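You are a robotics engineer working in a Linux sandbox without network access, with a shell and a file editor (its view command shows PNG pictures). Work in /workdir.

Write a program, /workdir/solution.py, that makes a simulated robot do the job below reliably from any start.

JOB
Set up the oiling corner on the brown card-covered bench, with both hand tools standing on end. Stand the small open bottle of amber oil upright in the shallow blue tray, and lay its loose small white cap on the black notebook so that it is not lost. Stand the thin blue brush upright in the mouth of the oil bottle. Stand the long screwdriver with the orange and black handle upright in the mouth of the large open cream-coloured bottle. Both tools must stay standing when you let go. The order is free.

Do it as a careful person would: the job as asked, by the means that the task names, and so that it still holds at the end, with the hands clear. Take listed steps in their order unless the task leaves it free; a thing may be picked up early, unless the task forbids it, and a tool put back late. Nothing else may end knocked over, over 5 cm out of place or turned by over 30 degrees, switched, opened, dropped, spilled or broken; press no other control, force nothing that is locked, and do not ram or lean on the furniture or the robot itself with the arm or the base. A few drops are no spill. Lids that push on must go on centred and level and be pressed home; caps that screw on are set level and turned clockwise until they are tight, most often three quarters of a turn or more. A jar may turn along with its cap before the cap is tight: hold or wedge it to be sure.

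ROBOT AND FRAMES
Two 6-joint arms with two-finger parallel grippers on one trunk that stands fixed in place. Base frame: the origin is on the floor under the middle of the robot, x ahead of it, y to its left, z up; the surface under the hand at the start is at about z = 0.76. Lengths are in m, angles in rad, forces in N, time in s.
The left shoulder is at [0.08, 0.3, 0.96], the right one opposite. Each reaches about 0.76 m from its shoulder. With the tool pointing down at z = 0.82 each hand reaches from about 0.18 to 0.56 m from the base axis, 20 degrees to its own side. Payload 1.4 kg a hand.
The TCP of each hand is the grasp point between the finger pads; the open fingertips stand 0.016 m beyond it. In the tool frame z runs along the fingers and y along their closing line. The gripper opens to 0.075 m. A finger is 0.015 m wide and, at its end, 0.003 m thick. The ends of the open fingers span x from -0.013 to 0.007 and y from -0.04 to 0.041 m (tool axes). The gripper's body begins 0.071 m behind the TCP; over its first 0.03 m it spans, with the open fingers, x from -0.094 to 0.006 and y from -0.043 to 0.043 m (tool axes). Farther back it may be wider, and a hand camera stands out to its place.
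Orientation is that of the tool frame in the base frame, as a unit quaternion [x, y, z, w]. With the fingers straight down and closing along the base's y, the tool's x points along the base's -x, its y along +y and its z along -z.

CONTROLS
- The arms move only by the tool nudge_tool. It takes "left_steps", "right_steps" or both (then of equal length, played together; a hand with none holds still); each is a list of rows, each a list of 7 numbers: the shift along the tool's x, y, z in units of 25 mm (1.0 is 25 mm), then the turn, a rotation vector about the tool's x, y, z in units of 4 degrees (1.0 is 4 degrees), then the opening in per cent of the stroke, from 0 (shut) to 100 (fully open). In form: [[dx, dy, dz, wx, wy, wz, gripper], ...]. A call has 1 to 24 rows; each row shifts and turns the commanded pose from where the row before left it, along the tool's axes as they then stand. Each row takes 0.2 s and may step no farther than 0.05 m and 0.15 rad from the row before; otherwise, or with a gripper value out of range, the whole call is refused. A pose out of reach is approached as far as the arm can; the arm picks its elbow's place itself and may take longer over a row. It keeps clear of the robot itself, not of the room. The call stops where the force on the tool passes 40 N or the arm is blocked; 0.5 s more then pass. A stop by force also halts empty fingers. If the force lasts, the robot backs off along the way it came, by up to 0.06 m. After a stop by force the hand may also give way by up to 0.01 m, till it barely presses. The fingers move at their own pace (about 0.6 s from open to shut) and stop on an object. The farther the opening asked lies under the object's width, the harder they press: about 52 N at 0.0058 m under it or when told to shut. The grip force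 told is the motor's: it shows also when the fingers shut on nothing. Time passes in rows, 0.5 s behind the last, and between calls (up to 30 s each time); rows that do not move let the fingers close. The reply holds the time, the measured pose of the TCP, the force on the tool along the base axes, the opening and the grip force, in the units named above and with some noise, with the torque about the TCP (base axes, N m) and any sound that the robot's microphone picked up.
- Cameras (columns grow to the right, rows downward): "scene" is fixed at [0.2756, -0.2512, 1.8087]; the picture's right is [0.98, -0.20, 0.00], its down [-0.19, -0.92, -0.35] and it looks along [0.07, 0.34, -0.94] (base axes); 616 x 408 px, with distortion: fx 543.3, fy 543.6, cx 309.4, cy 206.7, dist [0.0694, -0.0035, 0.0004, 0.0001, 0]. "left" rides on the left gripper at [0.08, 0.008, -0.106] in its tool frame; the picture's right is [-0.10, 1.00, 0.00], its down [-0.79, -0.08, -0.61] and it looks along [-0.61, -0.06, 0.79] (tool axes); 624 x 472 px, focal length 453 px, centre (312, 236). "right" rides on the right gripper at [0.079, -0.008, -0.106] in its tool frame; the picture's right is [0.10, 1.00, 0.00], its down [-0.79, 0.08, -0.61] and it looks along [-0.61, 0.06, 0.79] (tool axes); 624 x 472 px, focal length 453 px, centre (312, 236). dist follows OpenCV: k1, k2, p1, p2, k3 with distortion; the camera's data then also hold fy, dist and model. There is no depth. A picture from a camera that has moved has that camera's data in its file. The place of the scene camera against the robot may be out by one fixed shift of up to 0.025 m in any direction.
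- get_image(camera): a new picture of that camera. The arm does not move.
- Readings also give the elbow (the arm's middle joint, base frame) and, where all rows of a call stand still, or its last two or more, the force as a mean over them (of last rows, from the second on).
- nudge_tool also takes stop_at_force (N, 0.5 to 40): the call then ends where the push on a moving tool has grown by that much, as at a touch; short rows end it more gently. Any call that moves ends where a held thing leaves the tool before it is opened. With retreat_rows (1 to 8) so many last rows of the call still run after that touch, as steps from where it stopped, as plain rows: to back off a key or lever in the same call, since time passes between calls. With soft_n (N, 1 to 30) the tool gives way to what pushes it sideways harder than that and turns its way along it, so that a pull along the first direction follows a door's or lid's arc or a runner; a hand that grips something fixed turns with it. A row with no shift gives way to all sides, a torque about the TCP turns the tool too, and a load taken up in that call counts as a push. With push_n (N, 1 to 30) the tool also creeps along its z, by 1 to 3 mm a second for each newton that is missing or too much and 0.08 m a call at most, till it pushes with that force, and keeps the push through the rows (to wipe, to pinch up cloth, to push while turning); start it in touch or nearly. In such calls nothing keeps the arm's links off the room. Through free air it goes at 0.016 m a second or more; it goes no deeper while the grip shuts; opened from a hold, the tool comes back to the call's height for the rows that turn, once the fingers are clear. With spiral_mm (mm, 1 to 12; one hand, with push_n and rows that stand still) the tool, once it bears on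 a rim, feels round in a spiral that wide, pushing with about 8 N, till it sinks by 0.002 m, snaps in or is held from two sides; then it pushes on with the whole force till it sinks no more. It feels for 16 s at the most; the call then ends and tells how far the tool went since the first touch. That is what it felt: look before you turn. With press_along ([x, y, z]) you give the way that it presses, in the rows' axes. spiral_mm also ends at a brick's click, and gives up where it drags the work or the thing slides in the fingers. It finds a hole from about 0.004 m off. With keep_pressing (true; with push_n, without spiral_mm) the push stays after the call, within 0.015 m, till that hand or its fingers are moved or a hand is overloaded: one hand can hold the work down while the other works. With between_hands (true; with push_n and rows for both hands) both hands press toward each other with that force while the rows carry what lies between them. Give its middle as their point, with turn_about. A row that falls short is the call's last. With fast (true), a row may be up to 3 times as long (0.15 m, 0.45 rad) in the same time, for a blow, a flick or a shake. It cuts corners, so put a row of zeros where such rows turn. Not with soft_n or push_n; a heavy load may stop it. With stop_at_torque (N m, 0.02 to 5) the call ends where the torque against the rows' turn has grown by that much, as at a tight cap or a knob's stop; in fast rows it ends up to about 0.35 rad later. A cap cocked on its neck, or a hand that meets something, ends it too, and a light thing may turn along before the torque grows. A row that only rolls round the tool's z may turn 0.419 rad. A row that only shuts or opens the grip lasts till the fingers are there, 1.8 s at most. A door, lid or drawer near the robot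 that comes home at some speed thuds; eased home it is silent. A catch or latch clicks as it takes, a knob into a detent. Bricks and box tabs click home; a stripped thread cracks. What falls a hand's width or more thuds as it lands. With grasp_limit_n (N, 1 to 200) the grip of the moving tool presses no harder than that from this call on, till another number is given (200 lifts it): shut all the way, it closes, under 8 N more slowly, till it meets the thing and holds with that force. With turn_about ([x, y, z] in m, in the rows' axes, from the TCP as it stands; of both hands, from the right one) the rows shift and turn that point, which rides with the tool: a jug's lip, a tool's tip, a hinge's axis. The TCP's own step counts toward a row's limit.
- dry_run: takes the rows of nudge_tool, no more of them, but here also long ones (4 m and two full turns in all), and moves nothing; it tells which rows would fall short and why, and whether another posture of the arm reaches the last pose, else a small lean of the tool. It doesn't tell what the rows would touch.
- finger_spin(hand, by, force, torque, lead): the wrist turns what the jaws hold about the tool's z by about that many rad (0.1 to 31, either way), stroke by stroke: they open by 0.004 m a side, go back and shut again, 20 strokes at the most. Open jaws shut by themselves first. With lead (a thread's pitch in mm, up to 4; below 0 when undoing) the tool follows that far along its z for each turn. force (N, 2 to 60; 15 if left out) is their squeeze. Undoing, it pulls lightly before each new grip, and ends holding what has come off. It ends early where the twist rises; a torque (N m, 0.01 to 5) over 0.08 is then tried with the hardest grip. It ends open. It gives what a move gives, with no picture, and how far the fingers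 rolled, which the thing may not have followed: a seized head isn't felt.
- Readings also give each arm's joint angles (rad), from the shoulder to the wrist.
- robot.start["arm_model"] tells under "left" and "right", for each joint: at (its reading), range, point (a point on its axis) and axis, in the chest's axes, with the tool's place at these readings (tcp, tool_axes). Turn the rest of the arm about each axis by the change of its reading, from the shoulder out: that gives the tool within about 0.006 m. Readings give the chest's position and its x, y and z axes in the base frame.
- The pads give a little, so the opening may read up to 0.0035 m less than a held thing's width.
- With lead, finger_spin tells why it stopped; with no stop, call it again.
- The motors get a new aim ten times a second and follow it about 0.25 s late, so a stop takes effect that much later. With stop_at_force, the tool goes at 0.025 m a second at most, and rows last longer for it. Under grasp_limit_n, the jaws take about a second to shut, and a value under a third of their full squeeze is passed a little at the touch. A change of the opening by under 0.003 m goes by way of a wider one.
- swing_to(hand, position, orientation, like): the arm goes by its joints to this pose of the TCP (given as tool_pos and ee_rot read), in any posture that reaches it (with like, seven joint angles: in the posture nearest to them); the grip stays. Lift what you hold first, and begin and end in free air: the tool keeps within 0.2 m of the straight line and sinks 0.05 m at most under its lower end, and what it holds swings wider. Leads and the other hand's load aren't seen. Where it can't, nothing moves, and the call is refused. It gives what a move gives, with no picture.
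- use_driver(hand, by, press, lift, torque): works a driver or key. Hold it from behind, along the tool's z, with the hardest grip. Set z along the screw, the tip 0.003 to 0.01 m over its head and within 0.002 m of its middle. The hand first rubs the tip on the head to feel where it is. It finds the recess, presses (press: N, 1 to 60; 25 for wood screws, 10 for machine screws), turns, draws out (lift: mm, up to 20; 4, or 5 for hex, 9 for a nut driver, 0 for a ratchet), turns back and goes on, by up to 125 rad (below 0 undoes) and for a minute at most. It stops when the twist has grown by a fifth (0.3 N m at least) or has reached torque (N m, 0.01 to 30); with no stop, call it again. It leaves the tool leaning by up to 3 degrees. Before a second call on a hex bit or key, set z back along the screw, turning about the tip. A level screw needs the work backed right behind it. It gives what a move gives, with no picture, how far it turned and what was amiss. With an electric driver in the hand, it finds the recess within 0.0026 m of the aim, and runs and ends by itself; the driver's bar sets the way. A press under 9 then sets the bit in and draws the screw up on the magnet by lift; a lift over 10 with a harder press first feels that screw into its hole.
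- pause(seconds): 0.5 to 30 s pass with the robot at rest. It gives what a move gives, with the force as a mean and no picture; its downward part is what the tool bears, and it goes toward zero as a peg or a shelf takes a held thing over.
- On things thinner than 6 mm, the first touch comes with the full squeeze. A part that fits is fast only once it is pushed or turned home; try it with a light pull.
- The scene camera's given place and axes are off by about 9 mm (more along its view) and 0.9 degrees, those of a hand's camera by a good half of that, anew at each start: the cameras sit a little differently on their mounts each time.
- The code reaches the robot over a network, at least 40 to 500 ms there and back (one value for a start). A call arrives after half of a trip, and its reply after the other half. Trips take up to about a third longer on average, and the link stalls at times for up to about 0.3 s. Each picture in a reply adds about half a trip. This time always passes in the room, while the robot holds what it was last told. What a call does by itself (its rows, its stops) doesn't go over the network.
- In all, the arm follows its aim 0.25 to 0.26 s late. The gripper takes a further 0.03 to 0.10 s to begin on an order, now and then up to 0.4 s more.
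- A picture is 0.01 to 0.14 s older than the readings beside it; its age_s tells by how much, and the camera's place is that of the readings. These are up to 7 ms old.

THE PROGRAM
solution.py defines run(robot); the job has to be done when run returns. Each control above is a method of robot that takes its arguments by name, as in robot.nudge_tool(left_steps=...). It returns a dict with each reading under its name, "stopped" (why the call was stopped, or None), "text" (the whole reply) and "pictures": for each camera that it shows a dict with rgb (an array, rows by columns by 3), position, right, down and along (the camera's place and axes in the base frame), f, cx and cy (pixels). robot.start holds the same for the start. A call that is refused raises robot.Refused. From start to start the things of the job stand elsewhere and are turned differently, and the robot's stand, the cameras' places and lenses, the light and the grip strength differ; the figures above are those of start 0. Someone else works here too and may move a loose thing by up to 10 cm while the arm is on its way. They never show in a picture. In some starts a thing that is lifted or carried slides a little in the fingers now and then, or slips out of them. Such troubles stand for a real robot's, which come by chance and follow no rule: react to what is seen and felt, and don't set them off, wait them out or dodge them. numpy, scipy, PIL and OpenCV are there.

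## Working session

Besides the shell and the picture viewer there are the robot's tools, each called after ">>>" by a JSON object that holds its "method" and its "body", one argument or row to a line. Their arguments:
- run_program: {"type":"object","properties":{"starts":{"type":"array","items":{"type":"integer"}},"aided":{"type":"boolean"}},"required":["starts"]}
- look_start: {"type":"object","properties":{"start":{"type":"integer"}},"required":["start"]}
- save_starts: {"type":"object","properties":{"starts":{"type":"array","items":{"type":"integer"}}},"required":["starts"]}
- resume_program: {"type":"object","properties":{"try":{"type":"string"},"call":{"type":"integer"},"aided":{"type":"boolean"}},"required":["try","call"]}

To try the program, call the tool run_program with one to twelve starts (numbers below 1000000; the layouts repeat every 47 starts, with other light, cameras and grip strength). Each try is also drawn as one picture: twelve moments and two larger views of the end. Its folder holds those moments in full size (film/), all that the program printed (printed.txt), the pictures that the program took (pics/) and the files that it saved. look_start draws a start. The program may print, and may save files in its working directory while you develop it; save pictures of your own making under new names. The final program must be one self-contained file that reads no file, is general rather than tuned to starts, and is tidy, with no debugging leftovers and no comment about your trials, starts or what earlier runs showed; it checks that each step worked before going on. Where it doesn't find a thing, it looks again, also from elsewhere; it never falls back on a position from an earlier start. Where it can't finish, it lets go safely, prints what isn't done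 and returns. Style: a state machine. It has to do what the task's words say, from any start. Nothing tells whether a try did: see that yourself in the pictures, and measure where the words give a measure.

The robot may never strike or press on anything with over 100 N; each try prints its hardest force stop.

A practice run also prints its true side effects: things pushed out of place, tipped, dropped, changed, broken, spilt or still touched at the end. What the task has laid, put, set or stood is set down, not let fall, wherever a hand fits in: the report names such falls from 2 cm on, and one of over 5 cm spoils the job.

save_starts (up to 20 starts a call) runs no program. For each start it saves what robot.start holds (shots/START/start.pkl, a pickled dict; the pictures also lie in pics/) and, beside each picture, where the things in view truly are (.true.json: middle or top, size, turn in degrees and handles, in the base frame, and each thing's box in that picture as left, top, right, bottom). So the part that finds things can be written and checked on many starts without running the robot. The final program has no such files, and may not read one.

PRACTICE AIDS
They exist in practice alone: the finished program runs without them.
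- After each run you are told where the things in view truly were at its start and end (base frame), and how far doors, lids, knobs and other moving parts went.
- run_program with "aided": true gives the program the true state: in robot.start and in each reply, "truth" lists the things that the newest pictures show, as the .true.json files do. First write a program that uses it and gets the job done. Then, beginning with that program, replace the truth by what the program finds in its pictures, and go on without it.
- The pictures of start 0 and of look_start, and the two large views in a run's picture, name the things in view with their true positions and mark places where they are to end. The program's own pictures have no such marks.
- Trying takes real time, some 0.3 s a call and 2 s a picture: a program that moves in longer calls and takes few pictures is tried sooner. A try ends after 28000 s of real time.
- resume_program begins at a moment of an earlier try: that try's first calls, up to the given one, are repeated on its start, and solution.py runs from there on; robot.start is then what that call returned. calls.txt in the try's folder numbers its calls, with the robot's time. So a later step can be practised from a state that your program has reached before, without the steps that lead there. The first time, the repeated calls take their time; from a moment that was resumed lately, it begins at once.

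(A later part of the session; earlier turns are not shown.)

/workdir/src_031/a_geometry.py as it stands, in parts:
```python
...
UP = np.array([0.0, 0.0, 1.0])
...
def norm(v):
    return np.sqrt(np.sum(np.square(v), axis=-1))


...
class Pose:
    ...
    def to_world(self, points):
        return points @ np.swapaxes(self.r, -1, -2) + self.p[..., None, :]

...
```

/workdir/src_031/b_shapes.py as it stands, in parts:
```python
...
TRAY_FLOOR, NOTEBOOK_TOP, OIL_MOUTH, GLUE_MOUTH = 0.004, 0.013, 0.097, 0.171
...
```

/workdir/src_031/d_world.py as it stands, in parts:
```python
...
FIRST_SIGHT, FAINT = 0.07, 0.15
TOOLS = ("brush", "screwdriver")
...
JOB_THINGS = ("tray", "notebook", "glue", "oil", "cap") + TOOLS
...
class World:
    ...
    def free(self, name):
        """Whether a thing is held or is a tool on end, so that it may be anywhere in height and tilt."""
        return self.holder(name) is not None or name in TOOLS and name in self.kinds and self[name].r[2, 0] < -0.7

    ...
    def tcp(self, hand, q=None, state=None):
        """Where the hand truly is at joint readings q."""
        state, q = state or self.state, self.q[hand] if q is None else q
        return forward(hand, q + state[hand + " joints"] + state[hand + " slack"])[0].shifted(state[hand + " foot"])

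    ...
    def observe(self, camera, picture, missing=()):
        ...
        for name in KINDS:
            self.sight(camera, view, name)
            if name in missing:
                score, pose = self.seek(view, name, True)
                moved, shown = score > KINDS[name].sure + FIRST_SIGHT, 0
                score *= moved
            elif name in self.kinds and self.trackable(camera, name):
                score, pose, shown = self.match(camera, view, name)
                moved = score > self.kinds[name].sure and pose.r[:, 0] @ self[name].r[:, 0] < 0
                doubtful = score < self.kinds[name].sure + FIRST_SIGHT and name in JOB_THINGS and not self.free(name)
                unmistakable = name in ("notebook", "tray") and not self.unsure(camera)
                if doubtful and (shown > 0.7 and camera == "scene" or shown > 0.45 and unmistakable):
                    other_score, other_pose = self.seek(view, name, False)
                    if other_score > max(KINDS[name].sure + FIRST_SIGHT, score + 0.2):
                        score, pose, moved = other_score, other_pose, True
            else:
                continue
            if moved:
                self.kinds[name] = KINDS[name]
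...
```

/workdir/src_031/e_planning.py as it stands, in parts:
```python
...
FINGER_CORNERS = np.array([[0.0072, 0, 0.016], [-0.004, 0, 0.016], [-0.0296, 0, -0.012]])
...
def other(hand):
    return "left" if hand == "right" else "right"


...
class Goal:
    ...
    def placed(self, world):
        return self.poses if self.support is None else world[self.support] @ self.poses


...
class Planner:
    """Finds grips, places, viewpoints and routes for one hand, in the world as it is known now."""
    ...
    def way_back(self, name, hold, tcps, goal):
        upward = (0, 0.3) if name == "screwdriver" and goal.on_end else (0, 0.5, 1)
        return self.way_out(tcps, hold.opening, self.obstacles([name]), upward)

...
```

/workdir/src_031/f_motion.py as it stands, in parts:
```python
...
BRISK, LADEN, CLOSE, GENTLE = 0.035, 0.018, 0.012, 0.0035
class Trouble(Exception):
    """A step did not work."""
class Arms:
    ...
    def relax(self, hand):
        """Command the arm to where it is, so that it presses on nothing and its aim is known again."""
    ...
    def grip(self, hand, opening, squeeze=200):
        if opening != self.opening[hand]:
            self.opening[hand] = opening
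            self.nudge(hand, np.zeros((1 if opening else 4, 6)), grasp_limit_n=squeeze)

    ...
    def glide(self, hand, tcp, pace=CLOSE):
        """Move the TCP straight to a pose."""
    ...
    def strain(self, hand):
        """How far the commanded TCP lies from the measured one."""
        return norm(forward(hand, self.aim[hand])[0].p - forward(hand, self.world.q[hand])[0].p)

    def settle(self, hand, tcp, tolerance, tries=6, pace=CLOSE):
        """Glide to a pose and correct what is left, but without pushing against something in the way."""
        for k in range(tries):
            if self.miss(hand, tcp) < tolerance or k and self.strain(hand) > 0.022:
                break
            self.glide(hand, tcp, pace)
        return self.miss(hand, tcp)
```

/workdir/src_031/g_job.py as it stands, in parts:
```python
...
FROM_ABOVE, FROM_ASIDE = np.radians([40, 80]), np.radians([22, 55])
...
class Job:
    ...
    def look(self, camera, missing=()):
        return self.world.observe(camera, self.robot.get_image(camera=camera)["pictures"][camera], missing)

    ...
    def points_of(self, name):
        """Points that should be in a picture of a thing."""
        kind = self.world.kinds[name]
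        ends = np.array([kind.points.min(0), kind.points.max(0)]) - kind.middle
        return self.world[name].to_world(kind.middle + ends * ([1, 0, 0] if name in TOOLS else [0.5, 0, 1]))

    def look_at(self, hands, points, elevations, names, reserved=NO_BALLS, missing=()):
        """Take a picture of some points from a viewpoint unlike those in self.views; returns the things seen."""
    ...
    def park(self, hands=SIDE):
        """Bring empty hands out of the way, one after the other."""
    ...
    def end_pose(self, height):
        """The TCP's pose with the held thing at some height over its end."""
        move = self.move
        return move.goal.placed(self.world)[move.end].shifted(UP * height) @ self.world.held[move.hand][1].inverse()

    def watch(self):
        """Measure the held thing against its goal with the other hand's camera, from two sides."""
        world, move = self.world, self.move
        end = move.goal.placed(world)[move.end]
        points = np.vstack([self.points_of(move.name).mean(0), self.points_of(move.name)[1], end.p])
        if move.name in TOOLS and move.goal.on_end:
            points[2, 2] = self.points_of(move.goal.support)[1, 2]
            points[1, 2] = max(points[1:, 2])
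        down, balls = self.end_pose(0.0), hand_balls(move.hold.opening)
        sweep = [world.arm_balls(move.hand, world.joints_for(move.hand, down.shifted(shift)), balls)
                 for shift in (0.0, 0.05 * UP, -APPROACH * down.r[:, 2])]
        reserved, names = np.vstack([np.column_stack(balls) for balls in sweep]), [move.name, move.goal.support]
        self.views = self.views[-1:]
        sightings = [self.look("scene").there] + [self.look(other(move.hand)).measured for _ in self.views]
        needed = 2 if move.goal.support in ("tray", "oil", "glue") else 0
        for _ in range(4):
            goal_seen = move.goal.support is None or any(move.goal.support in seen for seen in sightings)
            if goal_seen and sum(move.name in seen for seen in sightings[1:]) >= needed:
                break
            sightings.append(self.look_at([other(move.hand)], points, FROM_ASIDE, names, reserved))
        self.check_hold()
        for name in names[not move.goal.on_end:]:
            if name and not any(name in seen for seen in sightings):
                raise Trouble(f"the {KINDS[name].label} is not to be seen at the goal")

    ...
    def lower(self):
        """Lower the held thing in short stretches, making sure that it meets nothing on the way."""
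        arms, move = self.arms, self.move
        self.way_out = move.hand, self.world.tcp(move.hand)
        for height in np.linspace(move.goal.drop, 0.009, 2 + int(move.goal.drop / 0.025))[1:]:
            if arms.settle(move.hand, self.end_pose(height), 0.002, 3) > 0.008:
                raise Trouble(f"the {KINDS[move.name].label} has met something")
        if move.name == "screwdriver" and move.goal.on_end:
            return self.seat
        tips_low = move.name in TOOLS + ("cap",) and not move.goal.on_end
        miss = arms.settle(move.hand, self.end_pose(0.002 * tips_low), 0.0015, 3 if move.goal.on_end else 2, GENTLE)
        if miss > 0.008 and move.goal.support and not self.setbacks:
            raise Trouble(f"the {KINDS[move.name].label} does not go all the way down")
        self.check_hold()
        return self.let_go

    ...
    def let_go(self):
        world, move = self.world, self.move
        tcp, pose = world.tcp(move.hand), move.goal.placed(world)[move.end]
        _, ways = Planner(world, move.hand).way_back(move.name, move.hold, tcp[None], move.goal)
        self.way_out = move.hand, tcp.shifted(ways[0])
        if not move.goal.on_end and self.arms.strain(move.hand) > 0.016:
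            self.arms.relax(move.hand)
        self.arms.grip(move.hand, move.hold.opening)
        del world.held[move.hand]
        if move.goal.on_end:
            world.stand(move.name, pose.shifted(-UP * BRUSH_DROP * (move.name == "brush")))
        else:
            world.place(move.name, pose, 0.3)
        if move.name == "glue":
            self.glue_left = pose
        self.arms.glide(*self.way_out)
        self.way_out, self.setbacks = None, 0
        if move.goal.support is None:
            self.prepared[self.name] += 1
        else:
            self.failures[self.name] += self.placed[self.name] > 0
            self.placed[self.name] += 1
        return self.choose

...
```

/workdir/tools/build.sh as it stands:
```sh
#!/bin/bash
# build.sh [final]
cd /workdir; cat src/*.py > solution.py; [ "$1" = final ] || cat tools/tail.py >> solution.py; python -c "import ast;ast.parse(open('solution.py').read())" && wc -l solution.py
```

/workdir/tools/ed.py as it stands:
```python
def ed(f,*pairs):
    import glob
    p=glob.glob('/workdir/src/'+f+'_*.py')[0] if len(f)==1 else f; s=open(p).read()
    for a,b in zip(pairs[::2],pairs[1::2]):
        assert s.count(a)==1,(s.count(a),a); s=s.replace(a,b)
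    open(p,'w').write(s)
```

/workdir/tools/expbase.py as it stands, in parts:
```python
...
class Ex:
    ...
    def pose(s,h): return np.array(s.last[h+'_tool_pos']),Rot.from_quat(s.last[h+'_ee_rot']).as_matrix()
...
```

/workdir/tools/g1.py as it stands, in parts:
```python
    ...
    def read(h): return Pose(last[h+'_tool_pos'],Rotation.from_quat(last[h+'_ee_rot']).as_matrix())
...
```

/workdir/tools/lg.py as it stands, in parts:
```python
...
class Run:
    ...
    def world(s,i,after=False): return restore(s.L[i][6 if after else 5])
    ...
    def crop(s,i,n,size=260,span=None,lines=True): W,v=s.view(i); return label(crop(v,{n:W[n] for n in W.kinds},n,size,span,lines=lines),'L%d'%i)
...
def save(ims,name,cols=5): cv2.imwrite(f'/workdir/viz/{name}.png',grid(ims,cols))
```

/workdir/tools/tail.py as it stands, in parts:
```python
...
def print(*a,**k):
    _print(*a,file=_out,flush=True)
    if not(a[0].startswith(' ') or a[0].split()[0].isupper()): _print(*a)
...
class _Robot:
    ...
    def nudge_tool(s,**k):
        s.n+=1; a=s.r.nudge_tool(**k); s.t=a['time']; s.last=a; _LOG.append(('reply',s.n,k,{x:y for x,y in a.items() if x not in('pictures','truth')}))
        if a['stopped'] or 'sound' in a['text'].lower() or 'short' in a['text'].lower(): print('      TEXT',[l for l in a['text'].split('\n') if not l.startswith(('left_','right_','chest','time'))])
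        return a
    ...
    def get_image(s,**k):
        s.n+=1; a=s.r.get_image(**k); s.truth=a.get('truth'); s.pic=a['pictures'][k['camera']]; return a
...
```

```bash
cd /workdir; cp solution.py /tmp/solution_031.py; cat > solution.py <<'E'
import numpy as np
from scipy.spatial.transform import Rotation
def run(robot):
    def show(t,a): print(t,'t',a['time'],a['right_tool_pos'],'w',a['right_width'],'g',a['right_gripper_force'],'F',a['right_ft_force'],[(x['name'],x['centre'],x.get('tilt')) for x in a.get('truth') or [] if x['name'] in('small oil bottle','small lint brush')])
    a=robot.start; show('start',a)
    R=Rotation.from_quat(a['right_ee_rot']).as_matrix()
    op=100*.034/.075
    for k in range(3):
        a=robot.nudge_tool(right_steps=[[0]*6+[0]]*4,grasp_limit_n=200); show('shut',a)
        a=robot.nudge_tool(right_steps=[list(R.T@[0,0,.002]/.025)+[0,0,0,0]]*4); show('up',a)
        a=robot.nudge_tool(right_steps=[[0]*6+[op]],grasp_limit_n=200); show('open',a)
        if a['right_width']>.017: break
    a=robot.nudge_tool(right_steps=[[0,0,-.4,0,0,0,op]]*6); show('back',a)
    show('end',dict(a,truth=robot.get_image(camera='scene').get('truth')))
    robot.get_image(camera='right')
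E
```

```text
(no output)
```

>>> {"method": "resume_program", "body": {
  "try": "031_start3008",
  "call": 159,
  "aided": true
}}

```text
start 3008: the program ran to its end; ended at 320 s after 6 calls; force stops 0; side effects: none; picture: runs/032_start3008/film.png
truly, at the start (base frame, m): small oil bottle middle [0.551, -0.172, 0.809], turned -110.0 degrees; bobbin tray middle [0.42, 0.01, 0.769], turned 90.0 degrees; small lint brush middle [0.319, -0.022, 0.767], turned 71.0 degrees; cross screwdriver middle [0.25, -0.02, 0.777], turned 90.0 degrees; large glue bottle middle [0.458, -0.124, 0.846], turned 98.0 degrees; lid middle [0.32, 0.06, 0.768], turned 90.0 degrees; tally book middle [0.267, 0.268, 0.768], turned -172.0 degrees; masking tape roll middle [0.382, -0.2, 0.782], turned 90.0 degrees; shoe upper middle [0.528, 0.211, 0.829], its own corners [[0.536, 0.293, 0.813], [0.472, 0.272, 0.814], [0.517, 0.112, 0.813], [0.594, 0.137, 0.811]], 100% lying open; shoe upper middle [0.527, 0.211, 0.826], its own corners [[0.536, 0.293, 0.811], [0.472, 0.272, 0.81], [0.517, 0.112, 0.81], [0.593, 0.137, 0.809]], 100% lying open; shoe upper middle [0.527, 0.211, 0.824], its own corners [[0.536, 0.293, 0.807], [0.472, 0.272, 0.808], [0.517, 0.112, 0.807], [0.593, 0.137, 0.807]], 100% lying open; shoe upper middle [0.527, 0.211, 0.821], its own corners [[0.536, 0.293, 0.805], [0.472, 0.272, 0.805], [0.517, 0.112, 0.804], [0.593, 0.137, 0.804]], 100% lying open; shoe upper middle [0.528, 0.211, 0.818], its own corners [[0.536, 0.293, 0.802], [0.472, 0.272, 0.802], [0.518, 0.112, 0.802], [0.593, 0.137, 0.802]], 100% lying open; shoe upper middle [0.528, 0.211, 0.816], its own corners [[0.536, 0.293, 0.8], [0.473, 0.272, 0.8], [0.518, 0.112, 0.8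], [0.593, 0.137, 0.8]], 100% lying open; red basket middle [0.577, 0.196, 0.814], turned 108.0 degrees; black insole board pack middle [0.577, 0.196, 0.782], turned 108.0 degrees
truly, at the end (base frame, m): small oil bottle middle [0.416, 0.008, 0.814], turned -94.0 degrees; bobbin tray middle [0.42, 0.01, 0.769], turned 90.0 degrees; small lint brush middle [0.417, 0.007, 0.825], turned -121.0 degrees; cross screwdriver middle [0.272, -0.092, 0.775], turned 90.0 degrees; large glue bottle middle [0.458, -0.124, 0.846], turned 98.0 degrees; lid middle [0.266, 0.266, 0.781], turned 115.0 degrees; tally book middle [0.267, 0.268, 0.768], turned -172.0 degrees; shoe upper middle [0.528, 0.211, 0.829], its own corners [[0.536, 0.293, 0.813], [0.472, 0.272, 0.814], [0.517, 0.112, 0.813], [0.594, 0.137, 0.811]], 100% lying open; shoe upper middle [0.527, 0.211, 0.826], its own corners [[0.536, 0.293, 0.811], [0.472, 0.272, 0.81], [0.517, 0.112, 0.81], [0.593, 0.137, 0.809]], 100% lying open; strap snippet middle [0.328, -0.012, 0.762], its own corners [[0.336, -0.021, 0.762], [0.333, -0.002, 0.762], [0.319, -0.004, 0.762], [0.322, -0.023, 0.762]], 100% lying open; shoe upper middle [0.527, 0.211, 0.824], its own corners [[0.536, 0.293, 0.807], [0.472, 0.272, 0.808], [0.517, 0.112, 0.807], [0.593, 0.137, 0.807]], 100% lying open; shoe upper middle [0.527, 0.211, 0.821], its own corners [[0.536, 0.293, 0.805], [0.472, 0.272, 0.805], [0.517, 0.112, 0.804], [0.593, 0.137, 0.804]], 100% lying open; shoe upper middle [0.528, 0.211, 0.818], its own corners [[0.536, 0.293, 0.802], [0.472, 0.272, 0.802], [0.518, 0.112, 0.802], [0.593, 0.137, 0.802]], 100% lying open; shoe upper middle [0.528, 0.211, 0.816], its own corners [[0.536, 0.293, 0.8], [0.473, 0.272, 0.8], [0.518, 0.112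, 0.8], [0.593, 0.137, 0.8]], 100% lying open; red basket middle [0.577, 0.196, 0.814], turned 108.0 degrees; black insole board pack middle [0.577, 0.196, 0.782], turned 108.0 degrees
start t 313.3 [0.3964, 0.024, 0.8786] w 0.0104 g 0.1 F [0.2, -3.5, -0.1] [('small oil bottle', [0.416, 0.009, 0.814], 1), ('small lint brush', [0.418, 0.009, 0.825], 90)]
shut t 315.0 [0.3963, 0.0241, 0.8789] w 0.008 g 36.7 F [-0.6, -4.9, 0.4] [('small oil bottle', [0.416, 0.008, 0.814], 0), ('small lint brush', [0.417, 0.009, 0.825], 90)]
up t 316.5 [0.3963, 0.023, 0.8805] w 0.008 g 36.5 F [0.6, -2.5, -1.2] [('small oil bottle', [0.416, 0.008, 0.814], 0), ('small lint brush', [0.417, 0.008, 0.826], 90)]
open t 317.6 [0.3965, 0.0228, 0.8805] w 0.034 g 0.1 F [-0.4, -1.5, -1.0] [('small oil bottle', [0.416, 0.008, 0.814], 0), ('small lint brush', [0.417, 0.007, 0.825], 90)]
back t 319.5 [0.3506, 0.0352, 0.9101] w 0.034 g 0.0 F [1.1, -0.4, -1.6] [('small oil bottle', [0.416, 0.008, 0.814], 0), ('small lint brush', [0.417, 0.007, 0.825], 90)]
end t 319.5 [0.3506, 0.0352, 0.9101] w 0.034 g 0.0 F [1.1, -0.4, -1.6] [('small oil bottle', [0.416, 0.008, 0.814], 0), ('small lint brush', [0.417, 0.007, 0.825], 90)]
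```

```bash
cd /workdir/tools; export OMP_NUM_THREADS=1 OPENBLAS_NUM_THREADS=1; python - <<'E'
from ed import ed
ed('d','''                moved = score > self.kinds[name].sure and pose.r[:, 0] @ self[name].r[:, 0] < 0
                doubtful = score < self.kinds[name].sure + FIRST_SIGHT and name in JOB_THINGS and not self.free(name)
''','''                loose = name in JOB_THINGS and not self.free(name)
                shifted = loose and camera == "scene" and shown > 0.6 and norm(pose.p - self[name].p) > 0.0075
                moved = score > self.kinds[name].sure and (shifted or pose.r[:, 0] @ self[name].r[:, 0] < 0)
                doubtful = loose and score < self.kinds[name].sure + FIRST_SIGHT
''')
ed('g','''    def watch(self):
''','''    def release_height(self):
        """How far over its end the held thing is let go, so that the fingertips stay clear of what is under them."""
        move = self.move
        if move.name == "brush" and move.goal.on_end:
            tips = self.end_pose(0.0).to_world(FINGER_CORNERS[:2])[:, 2].min()
            return np.clip(self.world["oil"].p[2] + OIL_MOUTH + 0.006 - tips, 0, 0.008)
        return 0.002 if move.name in TOOLS + ("cap",) else 0.0

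    def open_fingers(self):
        """Open the fingers; if something stands in their way, take hold again and try a little higher."""
        arms, hand, hold = self.arms, self.move.hand, self.move.hold
        for _ in range(3):
            arms.grip(hand, hold.opening)
            if self.world.width[hand] > hold.width + 0.008:
                return
            arms.grip(hand, 0, hold.squeeze)
            arms.glide(hand, self.world.tcp(hand).shifted(0.005 * UP), GENTLE)
        raise Trouble("the fingers don't open")

    def watch(self):
''','''        tips_low = move.name in TOOLS + ("cap",) and not move.goal.on_end
        miss = arms.settle(move.hand, self.end_pose(0.002 * tips_low), 0.0015, 3 if move.goal.on_end else 2, GENTLE)
''','''        miss = arms.settle(move.hand, self.end_pose(self.release_height()), 0.0015, 2 + move.goal.on_end, GENTLE)
''','''        tcp, pose = world.tcp(move.hand), move.goal.placed(world)[move.end]
        _, ways = Planner(world, move.hand).way_back(move.name, move.hold, tcp[None], move.goal)
        self.way_out = move.hand, tcp.shifted(ways[0])
        if not move.goal.on_end and self.arms.strain(move.hand) > 0.016:
            self.arms.relax(move.hand)
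        self.arms.grip(move.hand, move.hold.opening)
        del world.held[move.hand]
''','''        pose = move.goal.placed(world)[move.end]
        _, ways = Planner(world, move.hand).way_back(move.name, move.hold, world.tcp(move.hand)[None], move.goal)
        if not move.goal.on_end and self.arms.strain(move.hand) > 0.016:
            self.arms.relax(move.hand)
        self.open_fingers()
        self.way_out = move.hand, world.tcp(move.hand).shifted(ways[0])
        del world.held[move.hand]
''')
E
cd ..; grep -n "loose" src/*.py; awk 'length>120' src/*.py; grep -v "^      settle\|^   L" runs/031_start3013/dev.txt | cut -c1-160 | sed -n 14,75p
```

```text
src/d_world.py:379:        def loosened(name):
src/d_world.py:388:            less, name, trial = min(map(loosened, edges), key=lambda item: item[0])
src/d_world.py:415:                loose = name in JOB_THINGS and not self.free(name)
src/d_world.py:416:                shifted = loose and camera == "scene" and shown > 0.6 and norm(pose.p - self[name].p) > 0.0075
src/d_world.py:418:                doubtful = loose and score < self.kinds[name].sure + FIRST_SIGHT
FIND oil c59 t122 cpu29  
PLAN oil c59 t122 cpu29  
REACH oil c59 t122 cpu36 right oil m0.57 w22 tilt29 
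reach: the oil bottle is not where it was
RECOVER oil c63 t134 cpu36  
CHOOSE oil c63 t134 cpu36  
FIND oil c65 t138 cpu37  
PLAN oil c65 t138 cpu37  
REACH oil c65 t138 cpu41 right oil m0.74 w22 tilt29 
reach: the oil bottle is not where it was
RECOVER oil c68 t147 cpu42  
CHOOSE oil c68 t147 cpu42  
FIND oil c70 t152 cpu43  
PLAN oil c70 t152 cpu43  
REACH oil c70 t152 cpu47 right oil m0.48 w22 tilt29 
reach: the oil bottle is not where it was
RECOVER oil c73 t161 cpu48  
SURVEY oil c74 t166 cpu48  
CHOOSE oil c100 t230 cpu63  
FIND oil c102 t235 cpu63  
PLAN oil c102 t235 cpu63  
REACH oil c102 t235 cpu68 left glue m0.49 w27 tilt80 
GRASP oil c116 t259 cpu69  
CARRY oil c120 t263 cpu69 width 0.0265 
ALIGN oil c123 t270 cpu72 width 0.0265 
LOWER oil c128 t274 cpu72  
LET_GO oil c134 t280 cpu72 width 0.0265 
CHOOSE oil c136 t284 cpu72  
FIND oil c139 t290 cpu73  
PLAN oil c139 t290 cpu73  
REACH oil c139 t290 cpu77 right oil m1.41 w22 tilt50 
GRASP oil c156 t312 cpu78  
CARRY oil c160 t317 cpu78 width 0.0211 
ALIGN oil c166 t333 cpu83 width 0.0209 
LOWER oil c178 t352 cpu85  
LET_GO oil c184 t358 cpu85 width 0.0209 
CHOOSE oil c186 t361 cpu85  
FIND oil c189 t372 cpu86  
CHOOSE oil c189 t372 cpu86  
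FIND brush c190 t372 cpu87  
PLAN brush c190 t372 cpu87  
REACH brush c190 t372 cpu88 right brush m1.43 w9 tilt5 
GRASP brush c204 t391 cpu89  
CARRY brush c208 t395 cpu89 width 0.0079 
ALIGN brush c215 t409 cpu91 width 0.0079 
CARRY brush c229 t438 cpu94 width 0.0079 
carry: no clear way for the blue brush
RECOVER brush c229 t438 cpu94  
RESCUE brush c229 t438 cpu94  
CARRY brush c231 t439 cpu94 width 0.0079 
carry: no clear way for the blue brush
RECOVER brush c231 t439 cpu94  
RESCUE brush c231 t439 cpu94  
CARRY brush c233 t441 cpu94 width 0.0079 
ALIGN brush c239 t453 cpu97 width 0.0079 
LOWER brush c244 t458 cpu97  
LET_GO brush c250 t464 cpu97 width 0.0079 
CHOOSE brush c252 t467 cpu97  
FIND brush c254 t472 cpu98  
PLAN brush c254 t472 cpu98  
REACH brush c254 t472 cpu99 right brush m1.38 w9 tilt10 
GRASP brush c265 t488 cpu100  
```

```bash
cd /workdir; awk '/^FIND oil c59/,/^SURVEY oil/' runs/031_start3013/dev.txt | cut -c1-170; awk '/^CARRY brush c208/,/^LOWER brush c244/' runs/031_start3013/dev.txt | cut -c1-170; cd tools; export OMP_NUM_THREADS=1 OPENBLAS_NUM_THREADS=1; python t_truth.py 031_start3013; python - <<'E'
exec(open('/workdir/tools/lg.py').read())
R=Run('031_start3013')
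idx=[i for i,l in enumerate(R.L) if 58<=l[1]<=73]
print(idx)
save([R.crop(i,'oil',260,span=.09) for i in idx[:10]],'o2',5)
E
```

```text
FIND oil c59 t122 cpu29  
PLAN oil c59 t122 cpu29  
REACH oil c59 t122 cpu36 right oil m0.57 w22 tilt29 
   L21 c62 s tra+0.98/1.0 not+0.98/1.0 cap+0.91/1.0 scr+0.89/1.0 bru+0.97/0.7
   L22 c63 r glu-0.63/0.4
reach: the oil bottle is not where it was
RECOVER oil c63 t134 cpu36  
CHOOSE oil c63 t134 cpu36  
   L23 c65 s tra+0.98/1.0 not+0.98/1.0 glu+0.96/1.0 oil+0.79/0.8 cap+0.92/1.0 scr+0.89/1.0 bru+0.93/1.0
FIND oil c65 t138 cpu37  
PLAN oil c65 t138 cpu37  
REACH oil c65 t138 cpu41 right oil m0.74 w22 tilt29 
   L24 c67 s tra+0.98/1.0 not+0.98/1.0 cap+0.91/1.0 scr+0.89/1.0 bru+0.97/0.6
   L25 c68 r glu-0.42/0.3
reach: the oil bottle is not where it was
RECOVER oil c68 t147 cpu42  
CHOOSE oil c68 t147 cpu42  
   L26 c70 s tra+0.98/1.0 not+0.98/1.0 glu+0.96/1.0 oil+0.79/0.8 cap+0.92/1.0 scr+0.89/1.0 bru+0.92/1.0
FIND oil c70 t152 cpu43  
PLAN oil c70 t152 cpu43  
REACH oil c70 t152 cpu47 right oil m0.48 w22 tilt29 
   L27 c72 s tra+0.98/1.0 not+0.98/1.0 cap+0.91/1.0 scr+0.89/1.0 bru+0.97/0.6
   L28 c73 r glu-0.42/0.3
reach: the oil bottle is not where it was
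RECOVER oil c73 t161 cpu48  
SURVEY oil c74 t166 cpu48  
CARRY brush c208 t395 cpu89 width 0.0079 
   L63 c215 r bru+0.62/0.4
ALIGN brush c215 t409 cpu91 width 0.0079 
   L64 c216 s tra+0.93/0.4 not+0.97/0.8 glu+0.94/1.0 oil+0.41/0.3 cap+0.93/1.0
   L65 c218 l tra+0.99/0.6 oil+0.80/0.8 bru+0.86/0.9
   L66 c221 l glu+0.82/0.5 oil+0.86/0.8 scr+0.73/0.7 bru+0.65/1.0
      settle 1.5: 11.4 2.4 0.9 strain 5.1 err [ 0.1 -0.9 -0. ]
   L67 c224 s tra+0.87/0.4 not+0.95/0.8 glu+0.85/1.0 cap+0.93/1.0
   L68 c225 l glu+0.81/0.5 oil+0.85/0.8 scr+0.72/0.7 bru+0.61/0.9
   L69 c228 l tra+0.99/0.8 oil+0.75/0.9 bru+0.74/0.7
CARRY brush c229 t438 cpu94 width 0.0079 
carry: no clear way for the blue brush
RECOVER brush c229 t438 cpu94  
RESCUE brush c229 t438 cpu94  
   L70 c231 s tra+0.88/0.4 not+0.97/0.8 glu+0.94/1.0 cap+0.93/1.0
CARRY brush c231 t439 cpu94 width 0.0079 
carry: no clear way for the blue brush
RECOVER brush c231 t439 cpu94  
RESCUE brush c231 t439 cpu94  
   L71 c233 s tra+0.88/0.4 not+0.97/0.8 glu+0.94/1.0 cap+0.93/1.0
CARRY brush c233 t441 cpu94 width 0.0079 
   L72 c239 r tra+0.89/0.3 oil+0.50/0.3 scr+0.74/0.7 bru+0.99/0.6
ALIGN brush c239 t453 cpu97 width 0.0079 
   L73 c240 s tra+0.74/0.3 not+0.98/1.0 glu+0.93/1.0 oil+0.74/0.6 cap+0.92/1.0 scr+0.82/0.4
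      settle 1.5: 5.2 1.6 2.4 1.9 0.5 strain 5.8 err [ 0.2  0.4 -0.1]
LOWER brush c244 t458 cpu97  
031_start3013
  END oil-tray [-4. -1.] cap-nb [ 0. -1. 13.] brush [ 0.  0. 11.] 90 scr [ 0. -4. 84.] 89
[19, 20, 21, 22, 23, 24, 25, 26, 27, 28]
```

View /workdir/viz/o2.png

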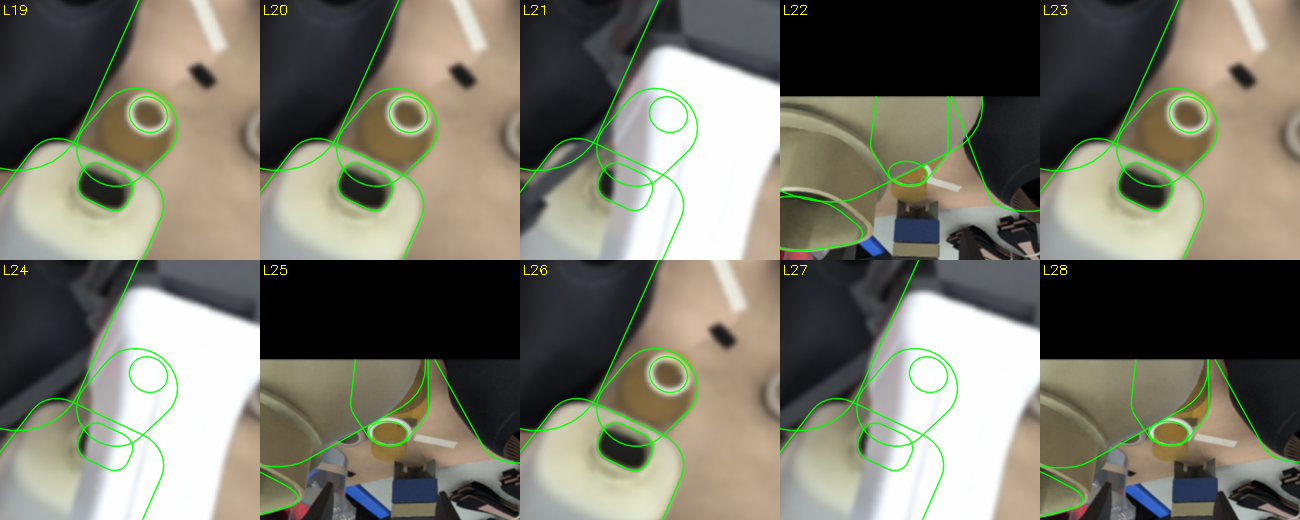

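```bash
cd /workdir/runs; grep -c "not where it was" 02[4-9]*/dev.txt 03[01]*/dev.txt | grep -v ":0"; for d in 031_start5 030_start2026 028_start5 028_start52; do echo == $d; grep "^REACH oil\|^reach:\|^carry:\|^lower:\|^align:" $d/dev.txt | cut -c1-120; done; grep -h "^[a-z_]*: " 028*/dev.txt 029*/dev.txt 030*/dev.txt 031*/dev.txt | cut -c1-90 | sort | uniq -c | sort -rn
```

```text
025_start32/dev.txt:1
027_start5/dev.txt:1
028_start5/dev.txt:1
030_start2026/dev.txt:1
030_start2040/dev.txt:1
031_start3013/dev.txt:3
== 031_start5
REACH oil c61 t129 cpu34 right oil m0.68 w22 tilt29 
== 030_start2026
REACH oil c65 t162 cpu25 right oil m1.11 w22 tilt29 
reach: the oil bottle is not where it was
REACH oil c71 t179 cpu29 right oil m0.84 w22 tilt29 
== 028_start5
REACH oil c68 t128 cpu28 right oil m0.98 w22 tilt29 
reach: the oil bottle is not where it was
REACH oil c74 t142 cpu31 right oil m0.72 w22 tilt29 
carry: the right arm stopped: stopped in row 7 (right hand): the held thing left the tool; the commanded pose is now the
REACH oil c94 t175 cpu37 right oil m0.78 w22 tilt29 
reach: the right arm stopped: stopped in row 1 (right hand): the force on the tool passed its limit at 40 N (the reading
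== 028_start52
REACH oil c61 t129 cpu29 right oil m1.04 w22 tilt29 
      6 reach: the oil bottle is not where it was
      6 plan: there is no room for standing the oil bottle in the tray
      3 carry: the right arm stopped: stopped in row 7 (right hand): the held thing left the tool;
      2 reach: things have moved about the screwdriver
      2 reach: things have moved about the oil bottle
      2 carry: the right arm stopped: stopped in row 8 (right hand): the held thing left the tool;
      2 carry: no clear way for the blue brush
      1 rescue: the right arm stopped: stopped in row 2 (right hand): the held thing left the tool
      1 rescue: the right arm stopped: stopped in row 1 (right hand): the held thing left the tool
      1 reach: the screwdriver seems to have been moved
      1 reach: the right arm stopped: stopped in row 1 (right hand): the force on the tool passed 
      1 reach: the oil bottle seems to have been moved
      1 reach: the cream bottle seems to have been moved
      1 lower: the right arm did not get where it was sent
      1 grasp: the right hand's load has slipped
      1 grasp: the left hand's load has slipped
      1 grasp: the fingers don't hold the oil bottle
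      1 carry: the right hand's load has slipped
      1 align: the screwdriver does not come to rest over its goal
```

```bash
cd /workdir/runs; grep -B12 -A8 "did not get where" 031_start3022/dev.txt | cut -c1-170; cd ../tools;  export OMP_NUM_THREADS=1 OPENBLAS_NUM_THREADS=1; python t_truth.py 031_start3022 031_start3012 031_start3009 031_start3032
```

```text
      settle 4.0: 40.0 3.9 strain 8.2 err [-2.2 -1.7 -2.7]
   L53 c188 r tra+0.73/0.3 not-0.50/0.4 cap-0.40/0.2 scr+0.78/0.8
CARRY screwdriver c188 t397 cpu101 width 0.0322 
   L54 c194 r glu+0.91/0.8 scr+0.69/0.8
ALIGN screwdriver c194 t409 cpu103 width 0.0322 
   L55 c195 s not+1.00/1.0 glu+0.92/0.4 cap+0.92/1.0
   L56 c199 l glu+0.86/0.8 oil+0.75/0.3 scr+0.93/0.5 bru+1.00/0.6
   L57 c201 l tra+0.98/0.8 glu+0.90/0.6 oil+0.80/0.7 scr+0.67/0.3 bru+0.84/0.7
      settle 1.5: 7.0 1.1 strain 4.3 err [ 0.8  0.7 -0.1]
LOWER screwdriver c202 t424 cpu104  
      settle 2.0: 22.7 7.3 6.4 5.9 strain 17.0 err [-0.9 -0.   5.8]
      RELAX right
lower: the right arm did not get where it was sent
RECOVER screwdriver c207 t429 cpu104  
RESCUE screwdriver c207 t429 cpu104  
   L58 c212 s not+1.00/1.0 glu+0.88/0.4 cap+0.92/1.0
CARRY screwdriver c212 t440 cpu104 width 0.0322 
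   L59 c214 r glu+0.97/0.6 scr+0.74/0.9
ALIGN screwdriver c214 t443 cpu106 width 0.0322 
   L60 c215 s not+1.00/1.0 glu+0.67/0.3 cap+0.92/1.0
   L61 c218 l glu+0.84/0.8 oil+0.89/0.6 scr+0.94/0.6 bru+1.00/0.7
031_start3009
  END oil-tray [1. 4.] cap-nb [-4. -5. 13.] brush [ 3.  2. 11.] 90 scr [-1.  0. 83.] 91
031_start3012
  L13 c36 reach/cap screwdriver [  0.252  -0.076   0.776 108.   ] d [  6. -63.  -1.   1.]
  L14 c37 reach/cap screwdriver [  0.254  -0.102   0.775 108.   ] d [  2. -26.  -1.   0.]
  END oil-tray [1. 1.] cap-nb [ 3.  0. 13.] brush [ 1.  1. 11.] 90 scr [-1.  0. 83.] 91
031_start3022
  END oil-tray [ 0. -3.] cap-nb [-1. -2. 13.] brush [ 1. -1. 11.] 90 scr [-2.  5. 84.] 89
031_start3032
  END oil-tray [ 2. -3.] cap-nb [ 5. -4. 13.] brush [ 0. -1. 11.] 93 scr [-1. -1. 84.] 92
```

```bash
cd /workdir/tools; export OMP_NUM_THREADS=1 OPENBLAS_NUM_THREADS=1; python - <<'E'
from ed import ed
ed('d','''                loose = name in JOB_THINGS and not self.free(name)
                shifted = loose and camera == "scene" and shown > 0.6 and norm(pose.p - self[name].p) > 0.0075
''','''                resting = name in JOB_THINGS and not self.free(name)
                shifted = resting and camera == "scene" and shown > 0.6 and norm(pose.p - self[name].p) > 0.0075
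''','doubtful = loose and','doubtful = resting and')
ed('g','''        """Make sure that the thing to be taken is still there, and that none of its neighbours has been moved."""
        world, name = self.world, self.move.name
        scene, close = self.look("scene"), self.look(self.move.hand)
        if name not in scene.there | close.there:
            raise''','''        """Make sure that the thing to be taken is still there, and that none of its neighbours has been moved.
        If it is hidden from both cameras, the other hand looks for it."""
        world, name, helper = self.world, self.move.name, [other(self.move.hand)]
        scene, close = self.look("scene"), self.look(self.move.hand)
        there, self.views = name in scene.there | close.there, []
        if not there and name not in scene.gone | close.gone:
            there = any(name in self.look_at(helper, self.points_of(name), FROM_ASIDE, [name]) for _ in range(2))
            self.park(helper)
        if not there:
            raise''')
E
cd ..; awk 'length>120' src/*.py; tools/build.sh; python -c "
for s in (3013,3008,4000,4047,4003,4011,4019,4022,4024,4027,4030): print(s,s%47)"
```

```text
1886 solution.py
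3013 5
3008 0
4000 5
4047 5
4003 8
4011 16
4019 24
4022 27
4024 29
4027 32
4030 35
```

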